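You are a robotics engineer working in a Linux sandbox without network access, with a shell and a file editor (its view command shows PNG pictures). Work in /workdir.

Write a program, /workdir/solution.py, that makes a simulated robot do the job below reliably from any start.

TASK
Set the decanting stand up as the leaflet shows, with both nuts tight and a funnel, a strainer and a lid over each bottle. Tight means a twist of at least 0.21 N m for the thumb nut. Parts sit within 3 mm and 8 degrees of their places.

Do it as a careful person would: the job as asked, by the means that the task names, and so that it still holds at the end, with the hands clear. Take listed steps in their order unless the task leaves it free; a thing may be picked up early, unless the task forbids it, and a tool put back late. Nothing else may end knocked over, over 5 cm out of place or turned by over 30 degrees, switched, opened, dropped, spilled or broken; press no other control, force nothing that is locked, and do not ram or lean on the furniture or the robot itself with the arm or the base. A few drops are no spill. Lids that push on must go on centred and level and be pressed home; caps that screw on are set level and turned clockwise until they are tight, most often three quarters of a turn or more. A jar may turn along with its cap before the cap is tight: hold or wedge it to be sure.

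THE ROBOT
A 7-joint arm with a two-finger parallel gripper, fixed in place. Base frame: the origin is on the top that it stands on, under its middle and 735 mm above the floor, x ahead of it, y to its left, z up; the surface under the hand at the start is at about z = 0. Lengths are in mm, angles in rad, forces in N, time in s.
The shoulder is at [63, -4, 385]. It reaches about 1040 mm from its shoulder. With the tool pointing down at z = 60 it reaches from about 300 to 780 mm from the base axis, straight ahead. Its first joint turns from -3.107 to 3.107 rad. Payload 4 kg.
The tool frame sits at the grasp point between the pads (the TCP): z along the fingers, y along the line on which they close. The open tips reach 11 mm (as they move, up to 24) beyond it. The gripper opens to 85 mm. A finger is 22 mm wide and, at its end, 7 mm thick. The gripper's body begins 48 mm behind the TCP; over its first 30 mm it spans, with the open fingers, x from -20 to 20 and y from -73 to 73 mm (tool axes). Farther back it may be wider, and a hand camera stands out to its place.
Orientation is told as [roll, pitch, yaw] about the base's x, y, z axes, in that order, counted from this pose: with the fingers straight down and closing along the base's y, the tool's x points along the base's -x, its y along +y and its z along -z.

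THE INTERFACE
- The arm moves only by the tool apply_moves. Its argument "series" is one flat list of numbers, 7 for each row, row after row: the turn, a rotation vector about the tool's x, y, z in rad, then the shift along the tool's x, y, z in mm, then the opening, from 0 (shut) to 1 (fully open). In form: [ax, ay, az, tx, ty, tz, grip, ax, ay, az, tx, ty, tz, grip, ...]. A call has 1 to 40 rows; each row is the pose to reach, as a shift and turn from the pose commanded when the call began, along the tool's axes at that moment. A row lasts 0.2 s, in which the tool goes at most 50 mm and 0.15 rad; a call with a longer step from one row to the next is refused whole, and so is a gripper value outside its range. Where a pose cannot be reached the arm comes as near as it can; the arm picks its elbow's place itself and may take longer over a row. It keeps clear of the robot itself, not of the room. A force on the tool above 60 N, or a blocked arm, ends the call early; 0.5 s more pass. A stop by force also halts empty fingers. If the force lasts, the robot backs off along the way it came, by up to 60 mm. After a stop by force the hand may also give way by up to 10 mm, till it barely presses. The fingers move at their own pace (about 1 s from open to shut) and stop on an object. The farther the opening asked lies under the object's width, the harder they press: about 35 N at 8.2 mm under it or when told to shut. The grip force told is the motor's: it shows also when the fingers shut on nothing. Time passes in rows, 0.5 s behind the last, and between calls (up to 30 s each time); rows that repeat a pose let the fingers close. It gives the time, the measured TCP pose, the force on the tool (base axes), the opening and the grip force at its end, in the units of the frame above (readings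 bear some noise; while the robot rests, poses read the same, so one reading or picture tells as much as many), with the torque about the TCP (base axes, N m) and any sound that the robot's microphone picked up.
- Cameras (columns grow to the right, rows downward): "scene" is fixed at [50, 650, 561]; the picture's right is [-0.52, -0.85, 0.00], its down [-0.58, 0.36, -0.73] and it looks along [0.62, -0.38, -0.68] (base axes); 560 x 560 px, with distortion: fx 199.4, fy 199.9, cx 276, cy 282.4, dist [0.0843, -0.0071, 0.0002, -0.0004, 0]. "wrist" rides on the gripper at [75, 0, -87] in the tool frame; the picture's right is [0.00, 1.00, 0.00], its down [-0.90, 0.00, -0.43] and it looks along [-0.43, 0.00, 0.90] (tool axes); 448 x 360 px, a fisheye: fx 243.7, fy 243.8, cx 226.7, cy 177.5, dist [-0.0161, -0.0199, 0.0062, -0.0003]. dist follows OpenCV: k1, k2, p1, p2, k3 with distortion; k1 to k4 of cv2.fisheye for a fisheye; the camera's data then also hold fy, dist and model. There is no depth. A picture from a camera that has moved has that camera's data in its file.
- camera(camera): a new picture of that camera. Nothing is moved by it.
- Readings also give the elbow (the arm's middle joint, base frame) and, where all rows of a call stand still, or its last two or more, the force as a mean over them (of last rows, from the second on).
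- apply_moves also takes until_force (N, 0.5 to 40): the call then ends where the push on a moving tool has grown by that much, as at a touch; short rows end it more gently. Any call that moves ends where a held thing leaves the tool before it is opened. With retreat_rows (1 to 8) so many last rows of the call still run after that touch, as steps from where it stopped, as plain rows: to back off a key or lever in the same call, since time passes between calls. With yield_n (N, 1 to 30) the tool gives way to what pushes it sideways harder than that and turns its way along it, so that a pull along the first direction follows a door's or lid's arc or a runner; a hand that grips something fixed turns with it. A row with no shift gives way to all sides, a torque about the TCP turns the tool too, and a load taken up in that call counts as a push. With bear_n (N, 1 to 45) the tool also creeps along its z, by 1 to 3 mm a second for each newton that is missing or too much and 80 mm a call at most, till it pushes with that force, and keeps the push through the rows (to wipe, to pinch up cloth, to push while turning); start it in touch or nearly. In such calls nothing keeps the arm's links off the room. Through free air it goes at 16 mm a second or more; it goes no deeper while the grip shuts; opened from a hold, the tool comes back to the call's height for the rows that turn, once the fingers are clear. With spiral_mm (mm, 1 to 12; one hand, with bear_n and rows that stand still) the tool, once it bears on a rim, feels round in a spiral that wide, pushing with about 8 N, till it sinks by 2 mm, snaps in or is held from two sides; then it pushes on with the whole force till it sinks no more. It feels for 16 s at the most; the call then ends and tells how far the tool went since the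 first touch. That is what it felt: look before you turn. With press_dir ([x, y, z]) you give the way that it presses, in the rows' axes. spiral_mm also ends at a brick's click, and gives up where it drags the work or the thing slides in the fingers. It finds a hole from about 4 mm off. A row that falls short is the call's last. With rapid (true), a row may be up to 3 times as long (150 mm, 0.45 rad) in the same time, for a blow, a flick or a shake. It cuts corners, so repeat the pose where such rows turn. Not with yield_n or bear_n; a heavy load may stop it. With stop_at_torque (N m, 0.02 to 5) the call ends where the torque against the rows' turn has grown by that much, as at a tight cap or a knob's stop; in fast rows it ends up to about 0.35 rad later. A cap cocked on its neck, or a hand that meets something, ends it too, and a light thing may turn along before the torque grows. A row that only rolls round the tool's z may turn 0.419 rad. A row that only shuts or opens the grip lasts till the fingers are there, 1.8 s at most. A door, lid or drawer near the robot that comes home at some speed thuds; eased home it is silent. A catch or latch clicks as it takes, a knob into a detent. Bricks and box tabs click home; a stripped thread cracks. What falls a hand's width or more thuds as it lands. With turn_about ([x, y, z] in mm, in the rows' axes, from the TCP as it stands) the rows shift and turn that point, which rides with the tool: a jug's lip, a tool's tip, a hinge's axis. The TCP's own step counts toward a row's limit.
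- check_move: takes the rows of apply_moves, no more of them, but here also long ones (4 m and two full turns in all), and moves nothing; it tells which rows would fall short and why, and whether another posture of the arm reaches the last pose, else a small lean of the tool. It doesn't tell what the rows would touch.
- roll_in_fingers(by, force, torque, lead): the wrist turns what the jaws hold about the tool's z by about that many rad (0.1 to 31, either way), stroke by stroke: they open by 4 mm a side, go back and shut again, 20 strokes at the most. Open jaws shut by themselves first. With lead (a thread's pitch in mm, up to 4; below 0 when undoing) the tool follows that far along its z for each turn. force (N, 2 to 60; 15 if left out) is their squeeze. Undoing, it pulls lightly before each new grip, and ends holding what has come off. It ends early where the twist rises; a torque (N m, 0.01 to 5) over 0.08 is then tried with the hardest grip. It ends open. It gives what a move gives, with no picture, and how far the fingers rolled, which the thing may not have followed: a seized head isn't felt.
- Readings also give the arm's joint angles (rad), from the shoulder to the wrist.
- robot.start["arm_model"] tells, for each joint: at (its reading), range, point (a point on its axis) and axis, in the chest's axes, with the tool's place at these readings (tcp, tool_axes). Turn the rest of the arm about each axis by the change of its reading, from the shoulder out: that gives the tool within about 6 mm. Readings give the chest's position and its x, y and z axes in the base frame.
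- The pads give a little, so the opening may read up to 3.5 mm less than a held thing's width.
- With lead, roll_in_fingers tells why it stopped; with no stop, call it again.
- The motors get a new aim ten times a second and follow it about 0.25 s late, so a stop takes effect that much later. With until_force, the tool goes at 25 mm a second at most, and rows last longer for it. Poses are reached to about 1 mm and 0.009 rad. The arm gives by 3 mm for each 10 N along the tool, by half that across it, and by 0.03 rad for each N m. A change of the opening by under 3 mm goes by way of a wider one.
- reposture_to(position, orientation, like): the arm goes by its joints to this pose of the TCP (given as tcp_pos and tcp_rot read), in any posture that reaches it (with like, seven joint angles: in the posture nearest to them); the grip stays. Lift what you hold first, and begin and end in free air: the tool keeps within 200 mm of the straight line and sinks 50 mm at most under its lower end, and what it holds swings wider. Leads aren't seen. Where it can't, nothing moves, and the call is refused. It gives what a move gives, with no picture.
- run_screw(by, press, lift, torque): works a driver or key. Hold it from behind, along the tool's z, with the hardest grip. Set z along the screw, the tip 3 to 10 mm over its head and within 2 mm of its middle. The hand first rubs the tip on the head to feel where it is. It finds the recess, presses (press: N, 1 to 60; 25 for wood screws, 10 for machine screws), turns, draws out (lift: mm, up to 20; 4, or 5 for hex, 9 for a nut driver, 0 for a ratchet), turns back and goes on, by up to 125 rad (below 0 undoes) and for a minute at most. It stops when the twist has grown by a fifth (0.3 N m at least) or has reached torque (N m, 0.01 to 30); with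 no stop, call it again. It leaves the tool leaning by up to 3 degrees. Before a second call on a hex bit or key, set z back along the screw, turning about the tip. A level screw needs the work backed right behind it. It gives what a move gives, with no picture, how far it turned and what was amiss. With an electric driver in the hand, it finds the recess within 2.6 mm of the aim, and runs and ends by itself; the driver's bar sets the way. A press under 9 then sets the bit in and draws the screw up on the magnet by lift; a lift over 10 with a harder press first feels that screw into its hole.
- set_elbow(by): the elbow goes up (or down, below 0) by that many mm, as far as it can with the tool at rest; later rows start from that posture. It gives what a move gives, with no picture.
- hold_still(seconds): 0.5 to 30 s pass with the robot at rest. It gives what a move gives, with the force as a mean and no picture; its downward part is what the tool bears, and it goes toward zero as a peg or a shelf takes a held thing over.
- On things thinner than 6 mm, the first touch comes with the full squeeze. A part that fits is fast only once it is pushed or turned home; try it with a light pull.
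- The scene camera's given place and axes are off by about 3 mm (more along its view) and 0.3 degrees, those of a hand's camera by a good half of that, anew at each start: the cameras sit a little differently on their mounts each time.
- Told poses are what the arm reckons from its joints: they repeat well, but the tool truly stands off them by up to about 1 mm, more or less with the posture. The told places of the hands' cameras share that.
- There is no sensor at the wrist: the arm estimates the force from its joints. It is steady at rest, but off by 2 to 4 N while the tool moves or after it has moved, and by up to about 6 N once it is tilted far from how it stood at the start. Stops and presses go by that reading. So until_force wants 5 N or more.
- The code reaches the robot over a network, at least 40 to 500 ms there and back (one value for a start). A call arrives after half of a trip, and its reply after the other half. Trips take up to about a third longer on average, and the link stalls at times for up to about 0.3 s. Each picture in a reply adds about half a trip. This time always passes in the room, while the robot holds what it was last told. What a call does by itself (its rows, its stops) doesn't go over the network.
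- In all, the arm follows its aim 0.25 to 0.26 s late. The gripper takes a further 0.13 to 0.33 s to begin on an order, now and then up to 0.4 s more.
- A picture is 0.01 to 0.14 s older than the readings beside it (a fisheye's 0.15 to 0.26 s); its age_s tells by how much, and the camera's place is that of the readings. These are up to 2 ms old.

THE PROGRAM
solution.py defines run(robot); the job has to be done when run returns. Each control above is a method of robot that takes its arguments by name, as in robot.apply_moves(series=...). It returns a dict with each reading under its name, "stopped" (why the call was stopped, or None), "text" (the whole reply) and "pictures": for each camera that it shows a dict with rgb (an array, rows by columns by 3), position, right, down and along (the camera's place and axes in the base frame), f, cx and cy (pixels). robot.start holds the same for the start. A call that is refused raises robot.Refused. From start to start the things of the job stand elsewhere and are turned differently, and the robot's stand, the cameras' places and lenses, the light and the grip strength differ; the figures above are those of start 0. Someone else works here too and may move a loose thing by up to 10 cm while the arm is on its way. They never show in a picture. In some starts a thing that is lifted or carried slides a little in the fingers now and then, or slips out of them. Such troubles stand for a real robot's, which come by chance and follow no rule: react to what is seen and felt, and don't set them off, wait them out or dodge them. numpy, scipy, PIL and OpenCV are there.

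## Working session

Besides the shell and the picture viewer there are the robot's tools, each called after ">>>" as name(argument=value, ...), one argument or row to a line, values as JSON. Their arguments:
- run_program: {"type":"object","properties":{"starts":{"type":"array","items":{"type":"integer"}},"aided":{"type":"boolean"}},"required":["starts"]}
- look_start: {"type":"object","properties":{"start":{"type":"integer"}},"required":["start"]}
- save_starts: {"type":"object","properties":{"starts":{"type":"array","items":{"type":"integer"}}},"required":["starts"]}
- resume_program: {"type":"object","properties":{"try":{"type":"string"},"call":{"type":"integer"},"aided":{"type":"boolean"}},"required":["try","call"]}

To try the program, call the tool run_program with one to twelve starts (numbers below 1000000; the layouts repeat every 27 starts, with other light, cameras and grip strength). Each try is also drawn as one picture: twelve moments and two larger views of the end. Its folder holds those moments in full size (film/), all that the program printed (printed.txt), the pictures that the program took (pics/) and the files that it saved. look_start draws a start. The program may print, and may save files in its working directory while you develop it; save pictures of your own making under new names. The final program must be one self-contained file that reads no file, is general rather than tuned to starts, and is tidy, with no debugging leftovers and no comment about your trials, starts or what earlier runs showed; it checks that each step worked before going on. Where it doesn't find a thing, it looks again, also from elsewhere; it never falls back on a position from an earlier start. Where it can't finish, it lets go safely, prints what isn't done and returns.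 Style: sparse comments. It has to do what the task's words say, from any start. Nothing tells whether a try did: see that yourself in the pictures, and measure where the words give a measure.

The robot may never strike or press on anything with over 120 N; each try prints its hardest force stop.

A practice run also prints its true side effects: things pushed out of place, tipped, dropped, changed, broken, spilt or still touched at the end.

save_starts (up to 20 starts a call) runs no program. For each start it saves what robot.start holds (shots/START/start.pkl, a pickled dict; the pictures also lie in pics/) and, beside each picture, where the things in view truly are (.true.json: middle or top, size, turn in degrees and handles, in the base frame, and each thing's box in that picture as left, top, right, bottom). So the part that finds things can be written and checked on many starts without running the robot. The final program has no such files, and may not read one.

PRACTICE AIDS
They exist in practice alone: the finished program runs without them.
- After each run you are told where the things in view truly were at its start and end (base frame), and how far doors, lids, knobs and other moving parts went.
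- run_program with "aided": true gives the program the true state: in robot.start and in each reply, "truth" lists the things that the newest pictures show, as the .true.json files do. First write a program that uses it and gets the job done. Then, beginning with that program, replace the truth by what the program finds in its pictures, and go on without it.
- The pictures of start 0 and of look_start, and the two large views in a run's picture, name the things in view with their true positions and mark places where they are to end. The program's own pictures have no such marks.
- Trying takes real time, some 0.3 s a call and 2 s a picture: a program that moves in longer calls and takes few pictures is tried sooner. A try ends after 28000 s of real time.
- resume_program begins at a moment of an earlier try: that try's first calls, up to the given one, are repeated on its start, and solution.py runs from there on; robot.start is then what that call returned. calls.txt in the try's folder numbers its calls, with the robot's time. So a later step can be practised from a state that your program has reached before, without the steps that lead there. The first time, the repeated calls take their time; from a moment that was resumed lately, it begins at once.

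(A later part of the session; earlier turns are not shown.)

>>> run_program(
  starts=[130,131,132,133,134,135,136,137,138,139,140],
  aided=false,
)

```text
start 130: the program ran to its end; ended at 1190 s after 497 calls; force stops 0; side effects: none; picture: runs/039_start130/film.png
truly, at the start (base frame, mm): steel stand base middle [336.0, 313.0, 70.0], turned 52.0 degrees; bottle nest middle [130.0, 252.0, 16.0], turned 0.0 degrees; funnel bar middle [85.0, 335.0, 21.0], turned 0.0 degrees; spacer sleeve middle [160.0, 412.0, 59.0], turned 0.0 degrees; open frosted bottle middle [502.0, 391.0, 48.0], turned 32.0 degrees; cup funnel middle [650.0, 106.0, 31.0], turned -179.0 degrees; strainer cup middle [587.0, 432.0, 23.0], turned -29.0 degrees; dust lid middle [768.0, 222.0, 11.0], turned 124.0 degrees; spacer sleeve middle [100.0, 412.0, 59.0], turned 0.0 degrees; open frosted bottle middle [615.0, 251.0, 48.0], turned -84.0 degrees; cup funnel middle [486.0, 103.0, 31.0], turned -153.0 degrees; strainer cup middle [724.0, 461.0, 15.0], turned 7.0 degrees; dust lid middle [326.0, 130.0, 11.0], turned 80.0 degrees; thumb nut middle [-106.0, 393.0, 7.0], turned 33.0 degrees; thumb nut middle [-21.0, 436.0, 15.0], turned -107.0 degrees; first decanting stand parts board middle [85.0, 330.0, 12.0], turned 0.0 degrees
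truly, at the end (base frame, mm): steel stand base middle [336.0, 313.0, 70.0], turned 53.0 degrees; bottle nest middle [337.0, 313.0, 18.0], turned -127.0 degrees; funnel bar middle [336.0, 313.0, 120.0], turned -127.0 degrees; cup funnel middle [355.0, 337.0, 115.0], turned -147.0 degrees; strainer cup middle [317.0, 288.0, 141.0], turned -17.0 degrees; dust lid middle [354.0, 337.0, 160.0], turned -165.0 degrees; cup funnel middle [317.0, 289.0, 115.0], turned -110.0 degrees; dust lid middle [317.0, 289.0, 160.0], turned 102.0 degrees; thumb nut middle [386.0, 378.0, 131.0], turned -67.0 degrees; thumb nut middle [286.0, 247.0, 131.0], turned -172.0 degrees; decanting stand leaflet middle [317.0, 583.0, 133.0], turned -1.0 degrees; first decanting stand parts board middle [85.0, 330.0, 12.0], turned 0.0 degrees; second decanting stand parts board middle [595.0, 330.0, 25.0], turned 0.0 degrees
Setback: the lid was not gripped as planned
The stand is set up.

start 131: the program ran to its end; ended at 1262 s after 478 calls; force stops 0; side effects: none; picture: runs/039_start131/film.png
truly, at the start (base frame, mm): steel stand base middle [340.0, 280.0, 70.0], turned 0.0 degrees; bottle nest middle [325.0, 64.0, 8.0], turned 148.0 degrees; funnel bar middle [85.0, 285.0, 21.0], turned 0.0 degrees; spacer sleeve middle [160.0, 362.0, 59.0], turned 0.0 degrees; open frosted bottle middle [779.0, 232.0, 40.0], turned -177.0 degrees; cup funnel middle [510.0, 328.0, 39.0], turned 145.0 degrees; strainer cup middle [726.0, 196.0, 20.0], turned -5.0 degrees; dust lid middle [501.0, 121.0, 11.0], turned -30.0 degrees; spacer sleeve middle [100.0, 362.0, 59.0], turned 0.0 degrees; open frosted bottle middle [582.0, 335.0, 48.0], turned 43.0 degrees; cup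 funnel middle [361.0, 371.0, 31.0], turned 131.0 degrees; strainer cup middle [369.0, 182.0, 15.0], turned 79.0 degrees; dust lid middle [686.0, 79.0, 11.0], turned -88.0 degrees; thumb nut middle [55.0, 495.0, 7.0], turned 67.0 degrees; thumb nut middle [162.0, 230.0, 15.0], turned 22.0 degrees; second decanting stand parts board middle [595.0, 280.0, 25.0], turned 0.0 degrees
truly, at the end (base frame, mm): steel stand base middle [340.0, 279.0, 70.0], turned 0.0 degrees; bottle nest middle [341.0, 280.0, 18.0], turned -180.0 degrees; funnel bar middle [340.0, 279.0, 120.0], turned 0.0 degrees; spacer sleeve middle [259.0, 280.0, 65.0], turned -59.0 degrees; open frosted bottle middle [372.0, 280.0, 54.0], turned 144.0 degrees; cup funnel middle [371.0, 279.0, 115.0], turned 135.0 degrees; dust lid middle [309.0, 279.0, 160.0], turned -20.0 degrees; spacer sleeve middle [422.0, 279.0, 65.0], turned 0.0 degrees; open frosted bottle middle [309.0, 280.0, 54.0], turned 3.0 degrees; cup funnel middle [309.0, 279.0, 115.0], turned 100.0 degrees; dust lid middle [371.0, 278.0, 160.0], turned -39.0 degrees; thumb nut middle [422.0, 279.0, 131.0], turned 21.0 degrees; thumb nut middle [258.0, 279.0, 131.0], turned -42.0 degrees; decanting stand leaflet middle [389.0, 527.0, 133.0], turned 3.0 degrees; first decanting stand parts board middle [85.0, 280.0, 12.0], turned 0.0 degrees; second decanting stand parts board middle [595.0, 280.0, 25.0], turned 0.0 degrees
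Setback: the nut is not where it was
The stand is set up.

start 132: the program ran to its end; ended at 1445 s after 498 calls; force stops 0; side effects: none; picture: runs/039_start132/film.png
truly, at the start (base frame, mm): steel stand base middle [289.0, 206.0, 70.0], turned 127.0 degrees; bottle nest middle [99.0, 260.0, 16.0], turned 4.0 degrees; funnel bar middle [49.0, 340.0, 21.0], turned 4.0 degrees; spacer sleeve middle [118.0, 422.0, 59.0], turned 4.0 degrees; open frosted bottle middle [708.0, 367.0, 14.0], turned -85.0 degrees; cup funnel middle [329.0, 419.0, 31.0], turned 76.0 degrees; strainer cup middle [343.0, 353.0, 15.0], turned -93.0 degrees; dust lid middle [737.0, 396.0, 11.0], turned -94.0 degrees; spacer sleeve middle [59.0, 417.0, 59.0], turned 4.0 degrees; open frosted bottle middle [510.0, 432.0, 48.0], turned 153.0 degrees; cup funnel middle [596.0, 488.0, 31.0], turned 118.0 degrees; strainer cup middle [447.0, 145.0, 15.0], turned 56.0 degrees; dust lid middle [602.0, 155.0, 11.0], turned 135.0 degrees; thumb nut middle [-84.0, 428.0, 12.0], turned -80.0 degrees; thumb nut middle [-156.0, 356.0, 7.0], turned 124.0 degrees
truly, at the end (base frame, mm): steel stand base middle [289.0, 206.0, 70.0], turned 126.0 degrees; bottle nest middle [290.0, 206.0, 18.0], turned -54.0 degrees; funnel bar middle [289.0, 205.0, 120.0], turned -54.0 degrees; spacer sleeve middle [240.0, 272.0, 65.0], turned -80.0 degrees; open frosted bottle middle [272.0, 230.0, 54.0], turned -153.0 degrees; cup funnel middle [307.0, 180.0, 115.0], turned 112.0 degrees; strainer cup middle [271.0, 230.0, 141.0], turned -156.0 degrees; dust lid middle [271.0, 230.0, 160.0], turned -118.0 degrees; spacer sleeve middle [338.0, 140.0, 65.0], turned 0.0 degrees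; open frosted bottle middle [308.0, 181.0, 54.0], turned -151.0 degrees; cup funnel middle [271.0, 231.0, 115.0], turned 55.0 degrees; dust lid middle [307.0, 181.0, 160.0], turned -178.0 degrees; thumb nut middle [241.0, 272.0, 131.0], turned -141.0 degrees; thumb nut middle [338.0, 140.0, 131.0], turned 180.0 degrees; first decanting stand parts board middle [49.0, 335.0, 12.0], turned 4.0 degrees; second decanting stand parts board middle [545.0, 330.0, 25.0], turned 0.0 degrees
The stand is set up.

start 133: the program ran to its end; ended at 1207 s after 482 calls; force stops 0; side effects: none; picture: runs/039_start133/film.png
truly, at the start (base frame, mm): steel stand base middle [284.0, 311.0, 70.0], turned 0.0 degrees; bottle nest middle [80.0, 252.0, 16.0], turned 0.0 degrees; funnel bar middle [35.0, 335.0, 21.0], turned 0.0 degrees; spacer sleeve middle [110.0, 412.0, 59.0], turned 0.0 degrees; open frosted bottle middle [401.0, 144.0, 40.0], turned -115.0 degrees; cup funnel middle [547.0, 477.0, 31.0], turned 134.0 degrees; strainer cup middle [671.0, 113.0, 15.0], turned 72.0 degrees; dust lid middle [707.0, 452.0, 11.0], turned -68.0 degrees; spacer sleeve middle [50.0, 412.0, 59.0], turned 0.0 degrees; open frosted bottle middle [649.0, 557.0, 40.0], turned 44.0 degrees; cup funnel middle [504.0, 341.0, 39.0], turned 103.0 degrees; strainer cup middle [432.0, 397.0, 23.0], turned 153.0 degrees; dust lid middle [289.0, 183.0, 11.0], turned 70.0 degrees; thumb nut middle [-146.0, 279.0, 7.0], turned -141.0 degrees; thumb nut middle [-60.0, 512.0, 7.0], turned -96.0 degrees; second decanting stand parts board middle [545.0, 330.0, 25.0], turned 0.0 degrees
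truly, at the end (base frame, mm): steel stand base middle [284.0, 311.0, 70.0], turned 0.0 degrees; bottle nest middle [284.0, 311.0, 18.0], turned 0.0 degrees; funnel bar middle [283.0, 311.0, 120.0], turned 0.0 degrees; spacer sleeve middle [202.0, 312.0, 65.0], turned -59.0 degrees; open frosted bottle middle [253.0, 311.0, 54.0], turned -115.0 degrees; cup funnel middle [315.0, 311.0, 115.0], turned 144.0 degrees; strainer cup middle [315.0, 312.0, 141.0], turned 127.0 degrees; dust lid middle [315.0, 311.0, 160.0], turned -38.0 degrees; spacer sleeve middle [365.0, 311.0, 65.0], turned -6.0 degrees; open frosted bottle middle [315.0, 311.0, 54.0], turned 36.0 degrees; cup funnel middle [252.0, 312.0, 115.0], turned 92.0 degrees; strainer cup middle [253.0, 311.0, 141.0], turned 133.0 degrees; dust lid middle [253.0, 311.0, 160.0], turned 60.0 degrees; thumb nut middle [366.0, 311.0, 131.0], turned 63.0 degrees; thumb nut middle [202.0, 311.0, 131.0], turned 123.0 degrees; decanting stand leaflet middle [280.0, 569.0, 133.0], turned -1.0 degrees
Setback: the nut slipped out of the fingers
Setback: the strainer slipped out of the fingers
The stand is set up.

start 134: the program ran to its end; ended at 1526 s after 717 calls; force stops 0; side effects: none; picture: runs/039_start134/film.png
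truly, at the start (base frame, mm): steel stand base middle [423.0, 111.0, 70.0], turned -134.0 degrees; bottle nest middle [230.0, 152.0, 16.0], turned 0.0 degrees; funnel bar middle [185.0, 235.0, 21.0], turned 0.0 degrees; spacer sleeve middle [260.0, 312.0, 59.0], turned 0.0 degrees; open frosted bottle middle [448.0, 248.0, 40.0], turned 61.0 degrees; cup funnel middle [821.0, 308.0, 31.0], turned -31.0 degrees; strainer cup middle [654.0, 62.0, 15.0], turned 172.0 degrees; dust lid middle [569.0, 118.0, 17.0], turned -89.0 degrees; spacer sleeve middle [200.0, 312.0, 59.0], turned 0.0 degrees; open frosted bottle middle [491.0, 342.0, 40.0], turned 43.0 degrees; cup funnel middle [808.0, 90.0, 31.0], turned -55.0 degrees; strainer cup middle [893.0, 228.0, 15.0], turned 47.0 degrees; dust lid middle [528.0, 272.0, 11.0], turned -126.0 degrees; thumb nut middle [65.0, 349.0, 11.0], turned -157.0 degrees; thumb nut middle [128.0, 387.0, 7.0], turned 88.0 degrees; decanting stand leaflet middle [477.0, 478.0, 133.0], turned 1.0 degrees
truly, at the end (base frame, mm): steel stand base middle [420.0, 110.0, 70.0], turned -135.0 degrees; bottle nest middle [421.0, 110.0, 18.0], turned -135.0 degrees; funnel bar middle [421.0, 111.0, 120.0], turned -135.0 degrees; spacer sleeve middle [363.0, 53.0, 65.0], turned -32.0 degrees; open frosted bottle middle [443.0, 133.0, 54.0], turned 8.0 degrees; cup funnel middle [400.0, 89.0, 115.0], turned 5.0 degrees; strainer cup middle [400.0, 89.0, 141.0], turned -169.0 degrees; dust lid middle [443.0, 134.0, 160.0], turned -99.0 degrees; spacer sleeve middle [478.0, 168.0, 65.0], turned -73.0 degrees; open frosted bottle middle [400.0, 88.0, 54.0], turned 29.0 degrees; cup funnel middle [442.0, 134.0, 115.0], turned -87.0 degrees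; strainer cup middle [442.0, 134.0, 141.0], turned 32.0 degrees; dust lid middle [400.0, 89.0, 160.0], turned -130.0 degrees; thumb nut middle [478.0, 169.0, 131.0], turned 114.0 degrees; thumb nut middle [363.0, 52.0, 131.0], turned 15.0 degrees; first decanting stand parts board middle [185.0, 230.0, 12.0], turned 0.0 degrees
Setback: the sleeve does not go in
Setback: the funnel is not where it was
The stand is set up.

start 135: the program ran to its end; ended at 1178 s after 471 calls; force stops 0; side effects: none; picture: runs/039_start135/film.png
truly, at the start (base frame, mm): steel stand base middle [422.0, 105.0, 70.0], turned -44.0 degrees; bottle nest middle [199.0, 157.0, 16.0], turned -45.0 degrees; funnel bar middle [226.0, 247.0, 21.0], turned -45.0 degrees; spacer sleeve middle [334.0, 249.0, 59.0], turned -45.0 degrees; open frosted bottle middle [555.0, -343.0, 40.0], turned 8.0 degrees; cup funnel middle [468.0, -158.0, 39.0], turned -101.0 degrees; strainer cup middle [705.0, -124.0, 23.0], turned -31.0 degrees; dust lid middle [314.0, -95.0, 11.0], turned 133.0 degrees; spacer sleeve middle [291.0, 291.0, 59.0], turned -45.0 degrees; open frosted bottle middle [352.0, 12.0, 40.0], turned -140.0 degrees; cup funnel middle [557.0, -194.0, 39.0], turned 24.0 degrees; strainer cup middle [483.0, -352.0, 15.0], turned -41.0 degrees; dust lid middle [359.0, -177.0, 11.0], turned 56.0 degrees; thumb nut middle [95.0, 281.0, 15.0], turned -132.0 degrees; thumb nut middle [263.0, 416.0, 7.0], turned -69.0 degrees; second decanting stand parts board middle [583.0, -117.0, 25.0], turned -45.0 degrees
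truly, at the end (base frame, mm): steel stand base middle [421.0, 104.0, 70.0], turned -44.0 degrees; bottle nest middle [422.0, 104.0, 18.0], turned -44.0 degrees; funnel bar middle [422.0, 104.0, 120.0], turned -44.0 degrees; spacer sleeve middle [363.0, 161.0, 65.0], turned -109.0 degrees; cup funnel middle [399.0, 126.0, 115.0], turned -95.0 degrees; strainer cup middle [399.0, 126.0, 141.0], turned -24.0 degrees; dust lid middle [399.0, 126.0, 160.0], turned 149.0 degrees; open frosted bottle middle [399.0, 126.0, 54.0], turned -124.0 degrees; cup funnel middle [444.0, 82.0, 115.0], turned 31.0 degrees; strainer cup middle [444.0, 82.0, 141.0], turned -5.0 degrees; dust lid middle [443.0, 82.0, 160.0], turned 152.0 degrees; thumb nut middle [480.0, 47.0, 131.0], turned -177.0 degrees; thumb nut middle [363.0, 161.0, 131.0], turned -104.0 degrees; decanting stand leaflet middle [540.0, 269.0, 133.0], turned -47.0 degrees; second decanting stand parts board middle [583.0, -117.0, 25.0], turned -45.0 degrees; first decanting stand parts board middle [223.0, 244.0, 12.0], turned -45.0 degrees
Setback: the fingers did not get round the nest
The stand is set up.

start 136: the program ran to its end; ended at 1278 s after 497 calls; force stops 0; side effects: none; picture: runs/039_start136/film.png
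truly, at the start (base frame, mm): steel stand base middle [327.0, 310.0, 70.0], turned -4.0 degrees; bottle nest middle [130.0, 252.0, 16.0], turned 0.0 degrees; funnel bar middle [85.0, 335.0, 21.0], turned 0.0 degrees; spacer sleeve middle [160.0, 412.0, 59.0], turned 0.0 degrees; open frosted bottle middle [663.0, 517.0, 40.0], turned -170.0 degrees; cup funnel middle [546.0, 384.0, 39.0], turned 45.0 degrees; strainer cup middle [567.0, 130.0, 15.0], turned 32.0 degrees; dust lid middle [306.0, 411.0, 11.0], turned -152.0 degrees; spacer sleeve middle [100.0, 412.0, 59.0], turned 0.0 degrees; open frosted bottle middle [478.0, 441.0, 48.0], turned 94.0 degrees; cup funnel middle [337.0, 175.0, 31.0], turned -119.0 degrees; strainer cup middle [703.0, 380.0, 23.0], turned 76.0 degrees; dust lid middle [705.0, 66.0, 11.0], turned 150.0 degrees; thumb nut middle [214.0, 438.0, 8.0], turned 105.0 degrees; thumb nut middle [-88.0, 344.0, 7.0], turned 86.0 degrees; second decanting stand parts board middle [595.0, 330.0, 25.0], turned 0.0 degrees
truly, at the end (base frame, mm): steel stand base middle [327.0, 310.0, 70.0], turned -4.0 degrees; bottle nest middle [327.0, 311.0, 18.0], turned -4.0 degrees; funnel bar middle [327.0, 311.0, 120.0], turned -4.0 degrees; spacer sleeve middle [246.0, 316.0, 65.0], turned -64.0 degrees; open frosted bottle middle [358.0, 309.0, 54.0], turned 78.0 degrees; cup funnel middle [358.0, 309.0, 115.0], turned 31.0 degrees; dust lid middle [296.0, 313.0, 160.0], turned 174.0 degrees; spacer sleeve middle [409.0, 304.0, 65.0], turned 6.0 degrees; open frosted bottle middle [296.0, 313.0, 54.0], turned 71.0 degrees; cup funnel middle [296.0, 313.0, 115.0], turned -134.0 degrees; dust lid middle [358.0, 308.0, 160.0], turned -154.0 degrees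; thumb nut middle [246.0, 316.0, 131.0], turned 40.0 degrees; thumb nut middle [409.0, 305.0, 131.0], turned -40.0 degrees; decanting stand leaflet middle [404.0, 573.0, 133.0], turned -1.0 degrees; first decanting stand parts board middle [85.0, 330.0, 12.0], turned 0.0 degrees; second decanting stand parts board middle [595.0, 330.0, 25.0], turned 0.0 degrees
Setback: the nut was not gripped as planned
The stand is set up.

start 137: the program ran to its end; ended at 1258 s after 543 calls; force stops 0; side effects: none; picture: runs/039_start137/film.png
truly, at the start (base frame, mm): steel stand base middle [340.0, 330.0, 70.0], turned 0.0 degrees; bottle nest middle [306.0, 131.0, 8.0], turned 35.0 degrees; funnel bar middle [60.0, 289.0, 21.0], turned -13.0 degrees; spacer sleeve middle [150.0, 346.0, 59.0], turned -13.0 degrees; open frosted bottle middle [417.0, 408.0, 40.0], turned -81.0 degrees; cup funnel middle [780.0, 326.0, 31.0], turned -114.0 degrees; strainer cup middle [605.0, 460.0, 19.0], turned -19.0 degrees; dust lid middle [667.0, 155.0, 11.0], turned 93.0 degrees; spacer sleeve middle [92.0, 360.0, 59.0], turned -13.0 degrees; open frosted bottle middle [320.0, 229.0, 40.0], turned -58.0 degrees; cup funnel middle [524.0, 144.0, 31.0], turned -6.0 degrees; strainer cup middle [702.0, 400.0, 23.0], turned -134.0 degrees; dust lid middle [469.0, 278.0, 17.0], turned -10.0 degrees; thumb nut middle [-60.0, 508.0, 7.0], turned 24.0 degrees; thumb nut middle [91.0, 550.0, 7.0], turned -43.0 degrees
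truly, at the end (base frame, mm): steel stand base middle [340.0, 330.0, 70.0], turned 0.0 degrees; bottle nest middle [340.0, 330.0, 18.0], turned -180.0 degrees; funnel bar middle [340.0, 330.0, 120.0], turned 0.0 degrees; open frosted bottle middle [371.0, 331.0, 54.0], turned -91.0 degrees; cup funnel middle [371.0, 331.0, 115.0], turned -124.0 degrees; strainer cup middle [310.0, 330.0, 141.0], turned -39.0 degrees; dust lid middle [371.0, 330.0, 160.0], turned 153.0 degrees; open frosted bottle middle [310.0, 330.0, 54.0], turned -78.0 degrees; cup funnel middle [309.0, 330.0, 115.0], turned 5.0 degrees; dust lid middle [309.0, 330.0, 160.0], turned 51.0 degrees; thumb nut middle [422.0, 330.0, 131.0], turned 29.0 degrees; thumb nut middle [258.0, 330.0, 131.0], turned 128.0 degrees; second decanting stand parts board middle [595.0, 330.0, 25.0], turned 0.0 degrees; decanting stand leaflet middle [340.0, 570.0, 133.0], turned 0.0 degrees
Setback: the nut is not where it was
The stand is set up.

start 138: the program ran to its end; ended at 1369 s after 483 calls; force stops 0; side effects: none; picture: runs/039_start138/film.png
truly, at the start (base frame, mm): steel stand base middle [465.0, -9.0, 70.0], turned -48.0 degrees; bottle nest middle [270.0, 86.0, 16.0], turned -45.0 degrees; funnel bar middle [297.0, 177.0, 21.0], turned -45.0 degrees; spacer sleeve middle [404.0, 178.0, 59.0], turned -45.0 degrees; open frosted bottle middle [622.0, -64.0, 48.0], turned 13.0 degrees; cup funnel middle [733.0, -143.0, 39.0], turned -27.0 degrees; strainer cup middle [797.0, -179.0, 23.0], turned -128.0 degrees; dust lid middle [690.0, -420.0, 11.0], turned 165.0 degrees; spacer sleeve middle [362.0, 221.0, 59.0], turned -45.0 degrees; open frosted bottle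 middle [581.0, 19.0, 40.0], turned -165.0 degrees; cup funnel middle [398.0, -284.0, 31.0], turned 171.0 degrees; strainer cup middle [427.0, -189.0, 15.0], turned 13.0 degrees; dust lid middle [354.0, -115.0, 11.0], turned 149.0 degrees; thumb nut middle [294.0, -43.0, 7.0], turned -127.0 degrees; thumb nut middle [415.0, 343.0, 7.0], turned 71.0 degrees; decanting stand leaflet middle [625.0, 190.0, 133.0], turned -43.0 degrees
truly, at the end (base frame, mm): steel stand base middle [465.0, -9.0, 70.0], turned -48.0 degrees; bottle nest middle [465.0, -9.0, 18.0], turned -48.0 degrees; funnel bar middle [465.0, -9.0, 120.0], turned -47.0 degrees; spacer sleeve middle [410.0, 51.0, 65.0], turned -112.0 degrees; open frosted bottle middle [487.0, -31.0, 54.0], turned 15.0 degrees; cup funnel middle [485.0, -32.0, 115.0], turned -34.0 degrees; strainer cup middle [485.0, -32.0, 141.0], turned -75.0 degrees; dust lid middle [485.0, -31.0, 160.0], turned -163.0 degrees; spacer sleeve middle [520.0, -70.0, 65.0], turned -53.0 degrees; open frosted bottle middle [445.0, 15.0, 54.0], turned 177.0 degrees; cup funnel middle [443.0, 14.0, 115.0], turned -168.0 degrees; strainer cup middle [443.0, 14.0, 141.0], turned 27.0 degrees; dust lid middle [443.0, 14.0, 160.0], turned 142.0 degrees; thumb nut middle [409.0, 52.0, 131.0], turned -153.0 degrees; thumb nut middle [520.0, -69.0, 131.0], turned 3.0 degrees; decanting stand leaflet middle [625.0, 190.0, 133.0], turned -43.0 degrees
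The stand is set up.

start 139: the program ran to its end; ended at 1223 s after 459 calls; force stops 0; side effects: none; picture: runs/039_start139/film.png
truly, at the start (base frame, mm): steel stand base middle [284.0, 298.0, 70.0], turned -3.0 degrees; bottle nest middle [80.0, 252.0, 16.0], turned 0.0 degrees; funnel bar middle [35.0, 335.0, 21.0], turned 0.0 degrees; spacer sleeve middle [110.0, 412.0, 59.0], turned 0.0 degrees; open frosted bottle middle [646.0, 231.0, 48.0], turned 48.0 degrees; cup funnel middle [551.0, 597.0, 31.0], turned 157.0 degrees; strainer cup middle [727.0, 215.0, 15.0], turned 86.0 degrees; dust lid middle [266.0, 407.0, 11.0], turned 106.0 degrees; spacer sleeve middle [50.0, 412.0, 59.0], turned 0.0 degrees; open frosted bottle middle [606.0, 376.0, 48.0], turned -71.0 degrees; cup funnel middle [542.0, 248.0, 39.0], turned 21.0 degrees; strainer cup middle [661.0, 138.0, 15.0], turned -2.0 degrees; dust lid middle [349.0, 175.0, 11.0], turned -85.0 degrees; thumb nut middle [254.0, 203.0, 7.0], turned -93.0 degrees; thumb nut middle [-59.0, 496.0, 7.0], turned 99.0 degrees
truly, at the end (base frame, mm): steel stand base middle [284.0, 297.0, 70.0], turned -3.0 degrees; bottle nest middle [285.0, 298.0, 18.0], turned -2.0 degrees; funnel bar middle [284.0, 297.0, 120.0], turned -3.0 degrees; spacer sleeve middle [202.0, 301.0, 65.0], turned -63.0 degrees; open frosted bottle middle [254.0, 298.0, 54.0], turned 55.0 degrees; cup funnel middle [315.0, 296.0, 115.0], turned 114.0 degrees; dust lid middle [253.0, 299.0, 160.0], turned 73.0 degrees; spacer sleeve middle [366.0, 293.0, 65.0], turned 7.0 degrees; open frosted bottle middle [315.0, 297.0, 54.0], turned -64.0 degrees; cup funnel middle [253.0, 299.0, 115.0],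 turned 10.0 degrees; strainer cup middle [253.0, 299.0, 141.0], turned 15.0 degrees; dust lid middle [315.0, 296.0, 160.0], turned -18.0 degrees; thumb nut middle [202.0, 301.0, 131.0], turned -9.0 degrees; thumb nut middle [366.0, 293.0, 131.0], turned 64.0 degrees; second decanting stand parts board middle [545.0, 330.0, 25.0], turned 0.0 degrees; decanting stand leaflet middle [239.0, 574.0, 133.0], turned 0.0 degrees
The stand is set up.

start 140: the program ran to its end; ended at 1315 s after 550 calls; force stops 0; side effects: none; picture: runs/039_start140/film.png
truly, at the start (base frame, mm): steel stand base middle [276.0, 315.0, 70.0], turned 5.0 degrees; bottle nest middle [222.0, 175.0, 8.0], turned -29.0 degrees; funnel bar middle [2.0, 268.0, 21.0], turned -11.0 degrees; spacer sleeve middle [91.0, 329.0, 59.0], turned -11.0 degrees; open frosted bottle middle [384.0, 338.0, 26.0], turned 103.0 degrees; cup funnel middle [347.0, 120.0, 31.0], turned -157.0 degrees; strainer cup middle [727.0, 193.0, 15.0], turned 96.0 degrees; dust lid middle [582.0, 227.0, 19.0], turned -102.0 degrees; spacer sleeve middle [32.0, 341.0, 59.0], turned -11.0 degrees; open frosted bottle middle [377.0, 443.0, 40.0], turned -78.0 degrees; cup funnel middle [698.0, 444.0, 31.0], turned 17.0 degrees; strainer cup middle [745.0, 273.0, 15.0], turned 108.0 degrees; dust lid middle [498.0, 166.0, 11.0], turned -59.0 degrees; thumb nut middle [17.0, 484.0, 7.0], turned 86.0 degrees; thumb nut middle [-80.0, 481.0, 7.0], turned -104.0 degrees
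truly, at the end (base frame, mm): steel stand base middle [276.0, 315.0, 70.0], turned 5.0 degrees; bottle nest middle [277.0, 315.0, 18.0], turned 5.0 degrees; funnel bar middle [276.0, 315.0, 120.0], turned 5.0 degrees; spacer sleeve middle [195.0, 308.0, 65.0], turned -67.0 degrees; open frosted bottle middle [308.0, 318.0, 54.0], turned 21.0 degrees; cup funnel middle [246.0, 312.0, 115.0], turned -139.0 degrees; strainer cup middle [245.0, 312.0, 141.0], turned 111.0 degrees; dust lid middle [308.0, 318.0, 160.0], turned -38.0 degrees; spacer sleeve middle [358.0, 322.0, 65.0], turned -8.0 degrees; open frosted bottle middle [246.0, 313.0, 54.0], turned -83.0 degrees; cup funnel middle [307.0, 318.0, 115.0], turned -127.0 degrees; strainer cup middle [308.0, 318.0, 141.0], turned -165.0 degrees; dust lid middle [245.0, 312.0, 160.0], turned -34.0 degrees; thumb nut middle [195.0, 308.0, 131.0], turned -77.0 degrees; thumb nut middle [358.0, 321.0, 131.0], turned -151.0 degrees; second decanting stand parts board middle [545.0, 330.0, 25.0], turned 0.0 degrees
Setback: the fingers did not get round the bottle
Setback: the funnel slipped out of the fingers
The stand is set up.
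```

```bash
cd /workdir; export OPENBLAS_NUM_THREADS=1; cat tmp/tol.py | head -40; python3 tmp/tol.py 039 2>&1 | tail -15; cat tmp/sum.sh; ls runs/039_start134
```

```text
import sys,glob,re; sys.path.insert(0,'/workdir/dev')
from dv import *
NOM={'bottle nest':0,'funnel bar':0,'spacer sleeve':82,'thumb nut':82,'open frosted bottle':31,'cup funnel':31,'strainer cup':31,'dust lid':31}
ZZ={'bottle nest':18,'funnel bar':120,'spacer sleeve':65,'thumb nut':131,'open frosted bottle':54,'cup funnel':115,'strainer cup':141,'dust lid':160}
A=collections.defaultdict(list)
for r in sorted(sum((glob.glob(f'/workdir/runs/{p}*') for p in sys.argv[1:]),[])):
    n=len(glob.glob(r+'/v/*.pkl'))
    if 'stand is set up' not in open(r+'/log.txt').read(): continue
    last={}
    for k in range(n-1,n-5,-1):
        e=pickle.load(open(f'{r}/v/{k}.pkl','rb'))
        for t in e['truth'] or []:
            last.setdefault((t['name'],tuple(np.round(np.array(t['centre'])/20))),t)
    base=[t for t in last.values() if t['name']=='steel stand base']
    if not base: continue
    b=base[0]; T=pose([*b['centre'][:2],0],turn(Z*np.radians(b['yaw']))); out=unit(T[:3,3]-SHOULDER*[1,1,0]); o=out@T[:3,:3]
    row=[]
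    for t in sorted(last.values(),key=lambda t:t['centre'][2]):
        if t['name'] in NOM:
            c=moved(inverse(T),t['centre']); d=c-[np.sign(c[0])*NOM[t['name']],0,ZZ[t['name']]]
            if norm(d)<10:
                w=d@T[:3,:3].T; A[t['name']].append([w@out,w@np.cross(Z,out),d[0]*np.sign(c[0]),d[1],d[2],norm(d[:2])]); row.append(f"{t['name'].split()[-1][:3]}{norm(d[:2]):.1f}")
    print(r[-12:],' '.join(row))
for k,v in A.items():
    v=np.array(v); print(k.ljust(20),len(v),'mean',v.mean(0),'sd',v.std(0),'max',v[:,-1].max().round(1))
print(b)
Traceback (most recent call last):
  File "/workdir/tmp/tol.py", line 26, in <module>
    print(b)
          ^
NameError: name 'b' is not defined
for d in /workdir/runs/$1*; do echo "== $(basename $d) $(grep -c ' install .* -> ' $d/log.txt) installs"; grep -E "${2:-feel_in|SLID|PRINT|short|check_move|END|set_aside|Error|find_stand|lose}" $d/log.txt | grep -vE "feel_in.*True [a-z]+ -?[0-2]\.[0-9] err" | sed -E 's/^\[ *[0-9]+ (c[0-9]+) t[0-9]+\]/\1/; s/feel_in \[[^]]*\]/feel/; s/  +/ /g' | cut -c1-${3:-150}; done
calls.txt
film
film.png
log.txt
pics
printed.txt
solution.py
v
```

```bash
cd /workdir && grep -n -i "sleeve\|track_stand" runs/039_start134/log.txt | cut -c1-220 | sed -n 1,70p
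```

```text
1:[ 248 c29 t39] survey [v0 v1 v2..] -> None leaflet@[605.8 409.9  41.3]T60 board@[694.8 231.5  24.4] board@[186.1 230.7  10.9] nest@[230.4 152.8  16. ] lid@[528.3 273.5  11. ] bar@[185.  235.7  21. ] lid@[570.3 119.2  1
2:[ 307 c37 t89] survey  -> None leaflet@[605.8 409.9  41.3]T60 board@[695.5 231.9  24.5] board@[186.1 230.7  10.9] nest@[229.4 152.1  15.9] lid@[528.1 273.3  11. ] bar@[184.  235.3  21. ] lid@[570.3 119.2  17.9]T33 nut@
6:[ 367 c52 t120] track_stand [v21] -> 0.68 [423.5 111.2   0. ] 46.4
8:[ 375 c55 t123] track_stand [v22] -> 0.73 [422.9 112.3   0. ] 46.4
10:[ 407 c64 t138] track_stand [v23 v24] -> 0.73 [423.4 111.9   0. ] 46.4
16:[ 452 c79 t161] track_stand [v28] -> 0.84 [423.9 112.1   0. ] 46.2
18:[ 461 c82 t164] track_stand [v29] -> 0.77 [422.4 111.7   0. ] 46.4
20:[ 490 c91 t178] track_stand [v30 v31] -> 0.77 [423.  111.8   0. ] 46.4
26:[ 534 c106 t200] track_stand [v35] -> 0.81 [423.5 112.1   0. ] 46.3
28:[ 545 c109 t204] track_stand [v36] -> 0.75 [422.8 111.7   0. ] 46.2
30:[ 577 c118 t219] track_stand [v37 v38] -> 0.71 [423.3 112.1   0. ] 46.4
33:[ 588 c122 t226] measure sleeve@[258.6 312.8  59. ] [v39 v40] -> True sleeve@[259.7 312.4  59.1] 0.87
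34:[ 621 c130 t241] take sleeve@[259.7 312.4  59.1] [v39 v40] plan2.1 -> None tool [259.1 312.3 131.4]t0 o16.8 lean0 q[0.956, 0.618, -0.059, 2.108, 0.084, 0.417, -0.033]
36:[ 638 c133 t245] track_stand [v42] -> 0.77 [423.6 112.5   0. ] 46.1
38:[ 647 c136 t247] track_stand [v43] -> 0.77 [423.2 112.    0. ] 46.2
39:[ 800 c171 t294] feel_in [371.2  56.5 115. ]t5 125 3 -> False sleeve 98.7 96.8 99.6 98.5 99.8 98.2 100.5 99.9 101.9 101.6 102.7 101.9 103.8 103.7 105.9 105.8 10.0 9.9 err [-5.4  0.1 -9.5]
41:[ 814 c173 t297] track_stand [v44] -> 0.77 [422.4 112.5   0. ] 45.5
43:[ 821 c176 t299] track_stand [v45] -> 0.76 [422.1 112.3   0. ] 45.6
44:[ 955 c211 t347] feel_in [371.9  59.  117.4]t9 125 4.50 -> False sleeve 102.1 101.9 103.2 102.9 100.2 99.8 102.9 102.8 104.6 103.2 105.1 104.3 107.0 106.8 110.6 110.5 7.4 7.3 err [-7.1 -0.9 -6.3]
46:[ 966 c213 t350] track_stand [v46] -> 0.77 [421.5 112.6   0. ] 45.1
48:[ 974 c216 t352] track_stand [v47] -> 0.77 [422.  112.2   0. ] 45.2
49:[1105 c251 t394] feel_in [374.3  61.4 116.2]t15 125 6 -> False sleeve 113.0 112.5 112.1 111.8 109.5 108.3 111.5 111.6 110.6 110.3 111.4 110.8 112.8 112.8 116.9 116.9 117.1 117.0 err [ -33.6    0.5 -112.2]
51:[1112 c253 t396] track_stand [v48] -> 0.78 [422.2 111.    0. ] 45.8
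53:[1121 c256 t398] track_stand [v49] -> 0.80 [422.1 110.7   0. ] 45.8
54:[1241 c293 t444] feel_in [376.1  59.8 116.9]t19 125 6 -> False sleeve 131.8 110.8 110.4 110.7 110.6 107.7 107.8 109.4 109.7 111.1 110.6 109.7 109.6 110.8 110.5 114.3 114.2 116.4 99.8 98.3 err [-35.7  -1.3 -91.7]
55:[1245 c294 t446] install sleeve SETBACK the sleeve does not go in
56:[1245 c294 t446] PRINT Setback: the sleeve does not go in
61:[1277 c310 t466] measure sleeve@[540.   0.  51.] [v52 v53] -> True sleeve@[537.9  -0.5  51.6] 0.83
62:[1297 c318 t480] take sleeve@[537.9  -0.5  51.6] [v52 v53] plan2.1 -> None tool [537.3  -0.2 123.3]t0 o16.3 lean0 q[0.084, 0.768, 0.133, 1.749, -0.155, 0.634, 0.138]
64:[1305 c321 t483] track_stand [v55] -> 0.77 [420.9 111.8   0. ] 45.3
65:[1332 c324 t495] feel_in [363.6  53.6 112. ]t0 125 3 -> True sleeve 0.5 err [-0.6  0.  -0.5]
66:[1346 c331 t506] track_stand [v56 v57] -> 0.68 [420.9 111.6   0. ] 45.3
67:[1346 c331 t506] at_home sleeve@[363.3  53.3  65. ] [v56 v57] -> True sleeve@[363.4  53.4  65. ] 0.86[0.1 0.1 0.1] 0.86[0.1 0.  0.4]
68:[1346 c331 t506] install sleeve -> None 
69:[1355 c335 t511] measure sleeve@[198.4 312.7  59. ] [v58 v59] -> True sleeve@[199.6 312.   59.1] 0.88
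70:[1373 c343 t524] take sleeve@[199.6 312.   59.1] [v58 v59] plan2.4 -> None tool [199.3 311.8 130.7]t0 o16.8 lean0 q[1.084, 0.59, -0.082, 2.201, 0.131, 0.354, -0.058]
72:[1384 c346 t529] track_stand [v61] -> 0.74 [420.9 110.7   0. ] 45.5
73:[1407 c349 t541] feel_in [478.  169.3 112. ]t0 125 3 -> True sleeve 0.4 err [-0.3 -0.1 -0.4]
74:[1420 c356 t550] track_stand [v62 v63] -> 0.67 [420.4 111.    0. ] 45.3
75:[1420 c356 t550] at_home sleeve@[478.1 169.3  65. ] [v62 v63] -> True sleeve@[478.2 169.2  65. ] 0.84[ 0.  -0.1  0.1] 0.84[ 0.1 -0.1  0.5]
76:[1420 c356 t550] install sleeve -> None 
81:[1460 c372 t580] track_stand [v67] -> 0.70 [420.7 111.3   0. ] 45.4
83:[1488 c382 t598] track_stand [v68 v69] -> 0.69 [421.2 111.5   0. ] 45.4
89:[1523 c397 t620] track_stand [v73] -> 0.73 [420.5 111.1   0. ] 45.4
91:[1543 c406 t634] track_stand [v74 v75] -> 0.70 [421.  111.5   0. ] 45.4
94:[1548 c409 t638] track_stand [v76] -> 0.73 [420.8 111.5   0. ] 45.4
101:[1976 c427 t882] track_stand [v77 v78] -> 0.69 [420.9 111.7   0. ] 45.4
107:[2009 c442 t908] track_stand [v82] -> 0.68 [420.  111.7   0. ] 45.4
109:[2033 c451 t925] track_stand [v83 v84] -> 0.75 [420.3 111.3   0. ] 45.4
112:[2038 c454 t929] track_stand [v85] -> 0.71 [420. 111.   0.] 45.5
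119:[2490 c472 t1157] track_stand [v86 v87] -> 0.75 [420.7 111.2   0. ] 45.4
133:[2546 c503 t1202] track_stand [v96] -> 0.59 [421.1 112.9   0. ] 45.5
135:[2550 c506 t1204] track_stand [v97] -> 0.57 [420.8 112.9   0. ] 45.4
138:[2585 c517 t1236] track_stand [v98 v99] -> 0.66 [421.3 111.7   0. ] 45.4
144:[2612 c532 t1258] track_stand [v103] -> 0.70 [420.1 111.3   0. ] 45.5
146:[2616 c535 t1260] track_stand [v104] -> 0.69 [420.3 111.4   0. ] 45.3
148:[2635 c544 t1277] track_stand [v105 v106] -> 0.66 [420.7 111.5   0. ] 45.4
154:[2664 c559 t1298] track_stand [v110] -> 0.76 [420.9 111.4   0. ] 45.4
156:[2687 c568 t1314] track_stand [v111 v112] -> 0.70 [420.8 111.6   0. ] 45.4
167:[2759 c604 t1368] track_stand [v121] -> 0.70 [420.6 111.1   0. ] 45.5
169:[2780 c613 t1383] track_stand [v122 v123] -> 0.71 [421.1 111.3   0. ] 45.3
175:[2808 c628 t1405] track_stand [v127] -> 0.76 [420.8 111.6   0. ] 45.2
177:[2829 c637 t1419] track_stand [v128 v129] -> 0.67 [421.2 111.3   0. ] 45.4
183:[2858 c652 t1441] track_stand [v133] -> 0.61 [420.8 110.9   0. ] 45.4
185:[2863 c655 t1444] track_stand [v134] -> 0.63 [420.6 111.    0. ] 45.5
187:[2869 c658 t1447] track_stand [v135] -> 0.72 [421.1 110.9   0. ] 45.3
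190:[3007 c696 t1498] track_stand [v136] -> 0.69 [421.1 110.7   0. ] 45.3
192:[3011 c699 t1500] track_stand [v137] -> 0.69 [421.  110.9   0. ] 45.4
194:[3032 c708 t1516] track_stand [v138 v139] -> 0.71 [420.9 111.2   0. ] 45.3
197:[3038 c712 t1520] track_stand [v140 v141] -> 0.67 [421.1 111.3   0. ] 45.3
```

```bash
cd /workdir && sed -n 34,64p runs/039_start134/log.txt | grep -v track_stand | cut -c1-200; cat tmp/ov.py; python3 tmp/ov.py 039_start134 '[41,42,43,44,45,46]' 1.1 3
```

```text
[ 621 c130 t241] take sleeve@[259.7 312.4  59.1] [v39 v40] plan2.1 -> None tool [259.1 312.3 131.4]t0 o16.8 lean0 q[0.956, 0.618, -0.059, 2.108, 0.084, 0.417, -0.033]
[ 638 c133 t245] weigh_up v42 -> None [  3.5   0.3 101.1]t5 0.57 SLID
[ 647 c136 t247] weigh_up v43 -> None [  3.3   0.3 101.1]t5 0.55 [-0.2 -0.   0. ]
[ 800 c171 t294] feel_in [371.2  56.5 115. ]t5 125 3 -> False sleeve 98.7 96.8 99.6 98.5 99.8 98.2 100.5 99.9 101.9 101.6 102.7 101.9 103.8 103.7 105.9 105.8 10.0 9.9 err [-5.4  0.1 -9.5]
[ 814 c173 t297] weigh_up v44 -> None [  8.    0.4 103.5]t9 0.60 SLID
[ 820 c176 t299] weigh_up v45 -> None [  7.9   0.4 103.5]t9 0.60 [-0.1 -0.  -0. ]
[ 955 c211 t347] feel_in [371.9  59.  117.4]t9 125 4.50 -> False sleeve 102.1 101.9 103.2 102.9 100.2 99.8 102.9 102.8 104.6 103.2 105.1 104.3 107.0 106.8 110.6 110.5 7.4 7.3 err [-7.1 -0.9 -6.3]
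[ 966 c213 t350] weigh_up v46 -> None [ 14.8   0.  101.7]t15 0.56 SLID
[ 974 c216 t352] weigh_up v47 -> None [ 14.9  -0.  101.8]t15 0.62 [ 0.1 -0.   0.1]
[1105 c251 t394] feel_in [374.3  61.4 116.2]t15 125 6 -> False sleeve 113.0 112.5 112.1 111.8 109.5 108.3 111.5 111.6 110.6 110.3 111.4 110.8 112.8 112.8 116.9 116.9 117.1 117.0 err [ -33.6    0.5 -11
[1112 c253 t396] weigh_up v48 -> None [ 19.6   0.7 102. ]t19 0.63 SLID
[1121 c256 t398] weigh_up v49 -> None [ 19.6   0.7 101.9]t19 0.59 [-0. -0. -0.]
[1241 c293 t444] feel_in [376.1  59.8 116.9]t19 125 6 -> False sleeve 131.8 110.8 110.4 110.7 110.6 107.7 107.8 109.4 109.7 111.1 110.6 109.7 109.6 110.8 110.5 114.3 114.2 116.4 99.8 98.3 err [-35.7  
[1245 c294 t446] install sleeve SETBACK the sleeve does not go in
[1245 c294 t446] PRINT Setback: the sleeve does not go in
[1247 c295 t446] weigh_up v50 -> None [ 24.9  -0.6 102.7]t21 0.68 SLID
[1256 c298 t449] weigh_up v51 -> None [ 24.8  -0.6 102.7]t21 0.62 [-0.  -0.1 -0. ]
[1266 c303 t458] set_aside  -> None 
[1269 c306 t461] recover  -> None 
[1277 c310 t466] measure sleeve@[540.   0.  51.] [v52 v53] -> True sleeve@[537.9  -0.5  51.6] 0.83
[1297 c318 t480] take sleeve@[537.9  -0.5  51.6] [v52 v53] plan2.1 -> None tool [537.3  -0.2 123.3]t0 o16.3 lean0 q[0.084, 0.768, 0.133, 1.749, -0.155, 0.634, 0.138]
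[1305 c321 t483] weigh_up v55 -> None [-0.2 -0.2 98. ]t0 0.80 [-0.5 -0.2 -0.1]
import sys; sys.path.insert(0,'/workdir/dev')
from dv import *
run=sys.argv[1]; idx=eval(sys.argv[2]); k=float(sys.argv[3]); cols=int(sys.argv[4]); box=eval(sys.argv[5]) if len(sys.argv)>5 else (0,0,448,360); after=int(sys.argv[6]) if len(sys.argv)>6 else 1
ims=[]
for n in idx:
    v,S=shot(run,abs(n),after); im=overlay(v,S.things[1:] if n>=0 else [],k,None,False,S.things); im=im[int(box[1]*k):int(box[3]*k),int(box[0]*k):int(box[2]*k)].copy()
    cv2.putText(im,str(abs(n)),(4,16),0,.5,(0,255,255),1); ims.append(im)
sheet(ims,cols)
```

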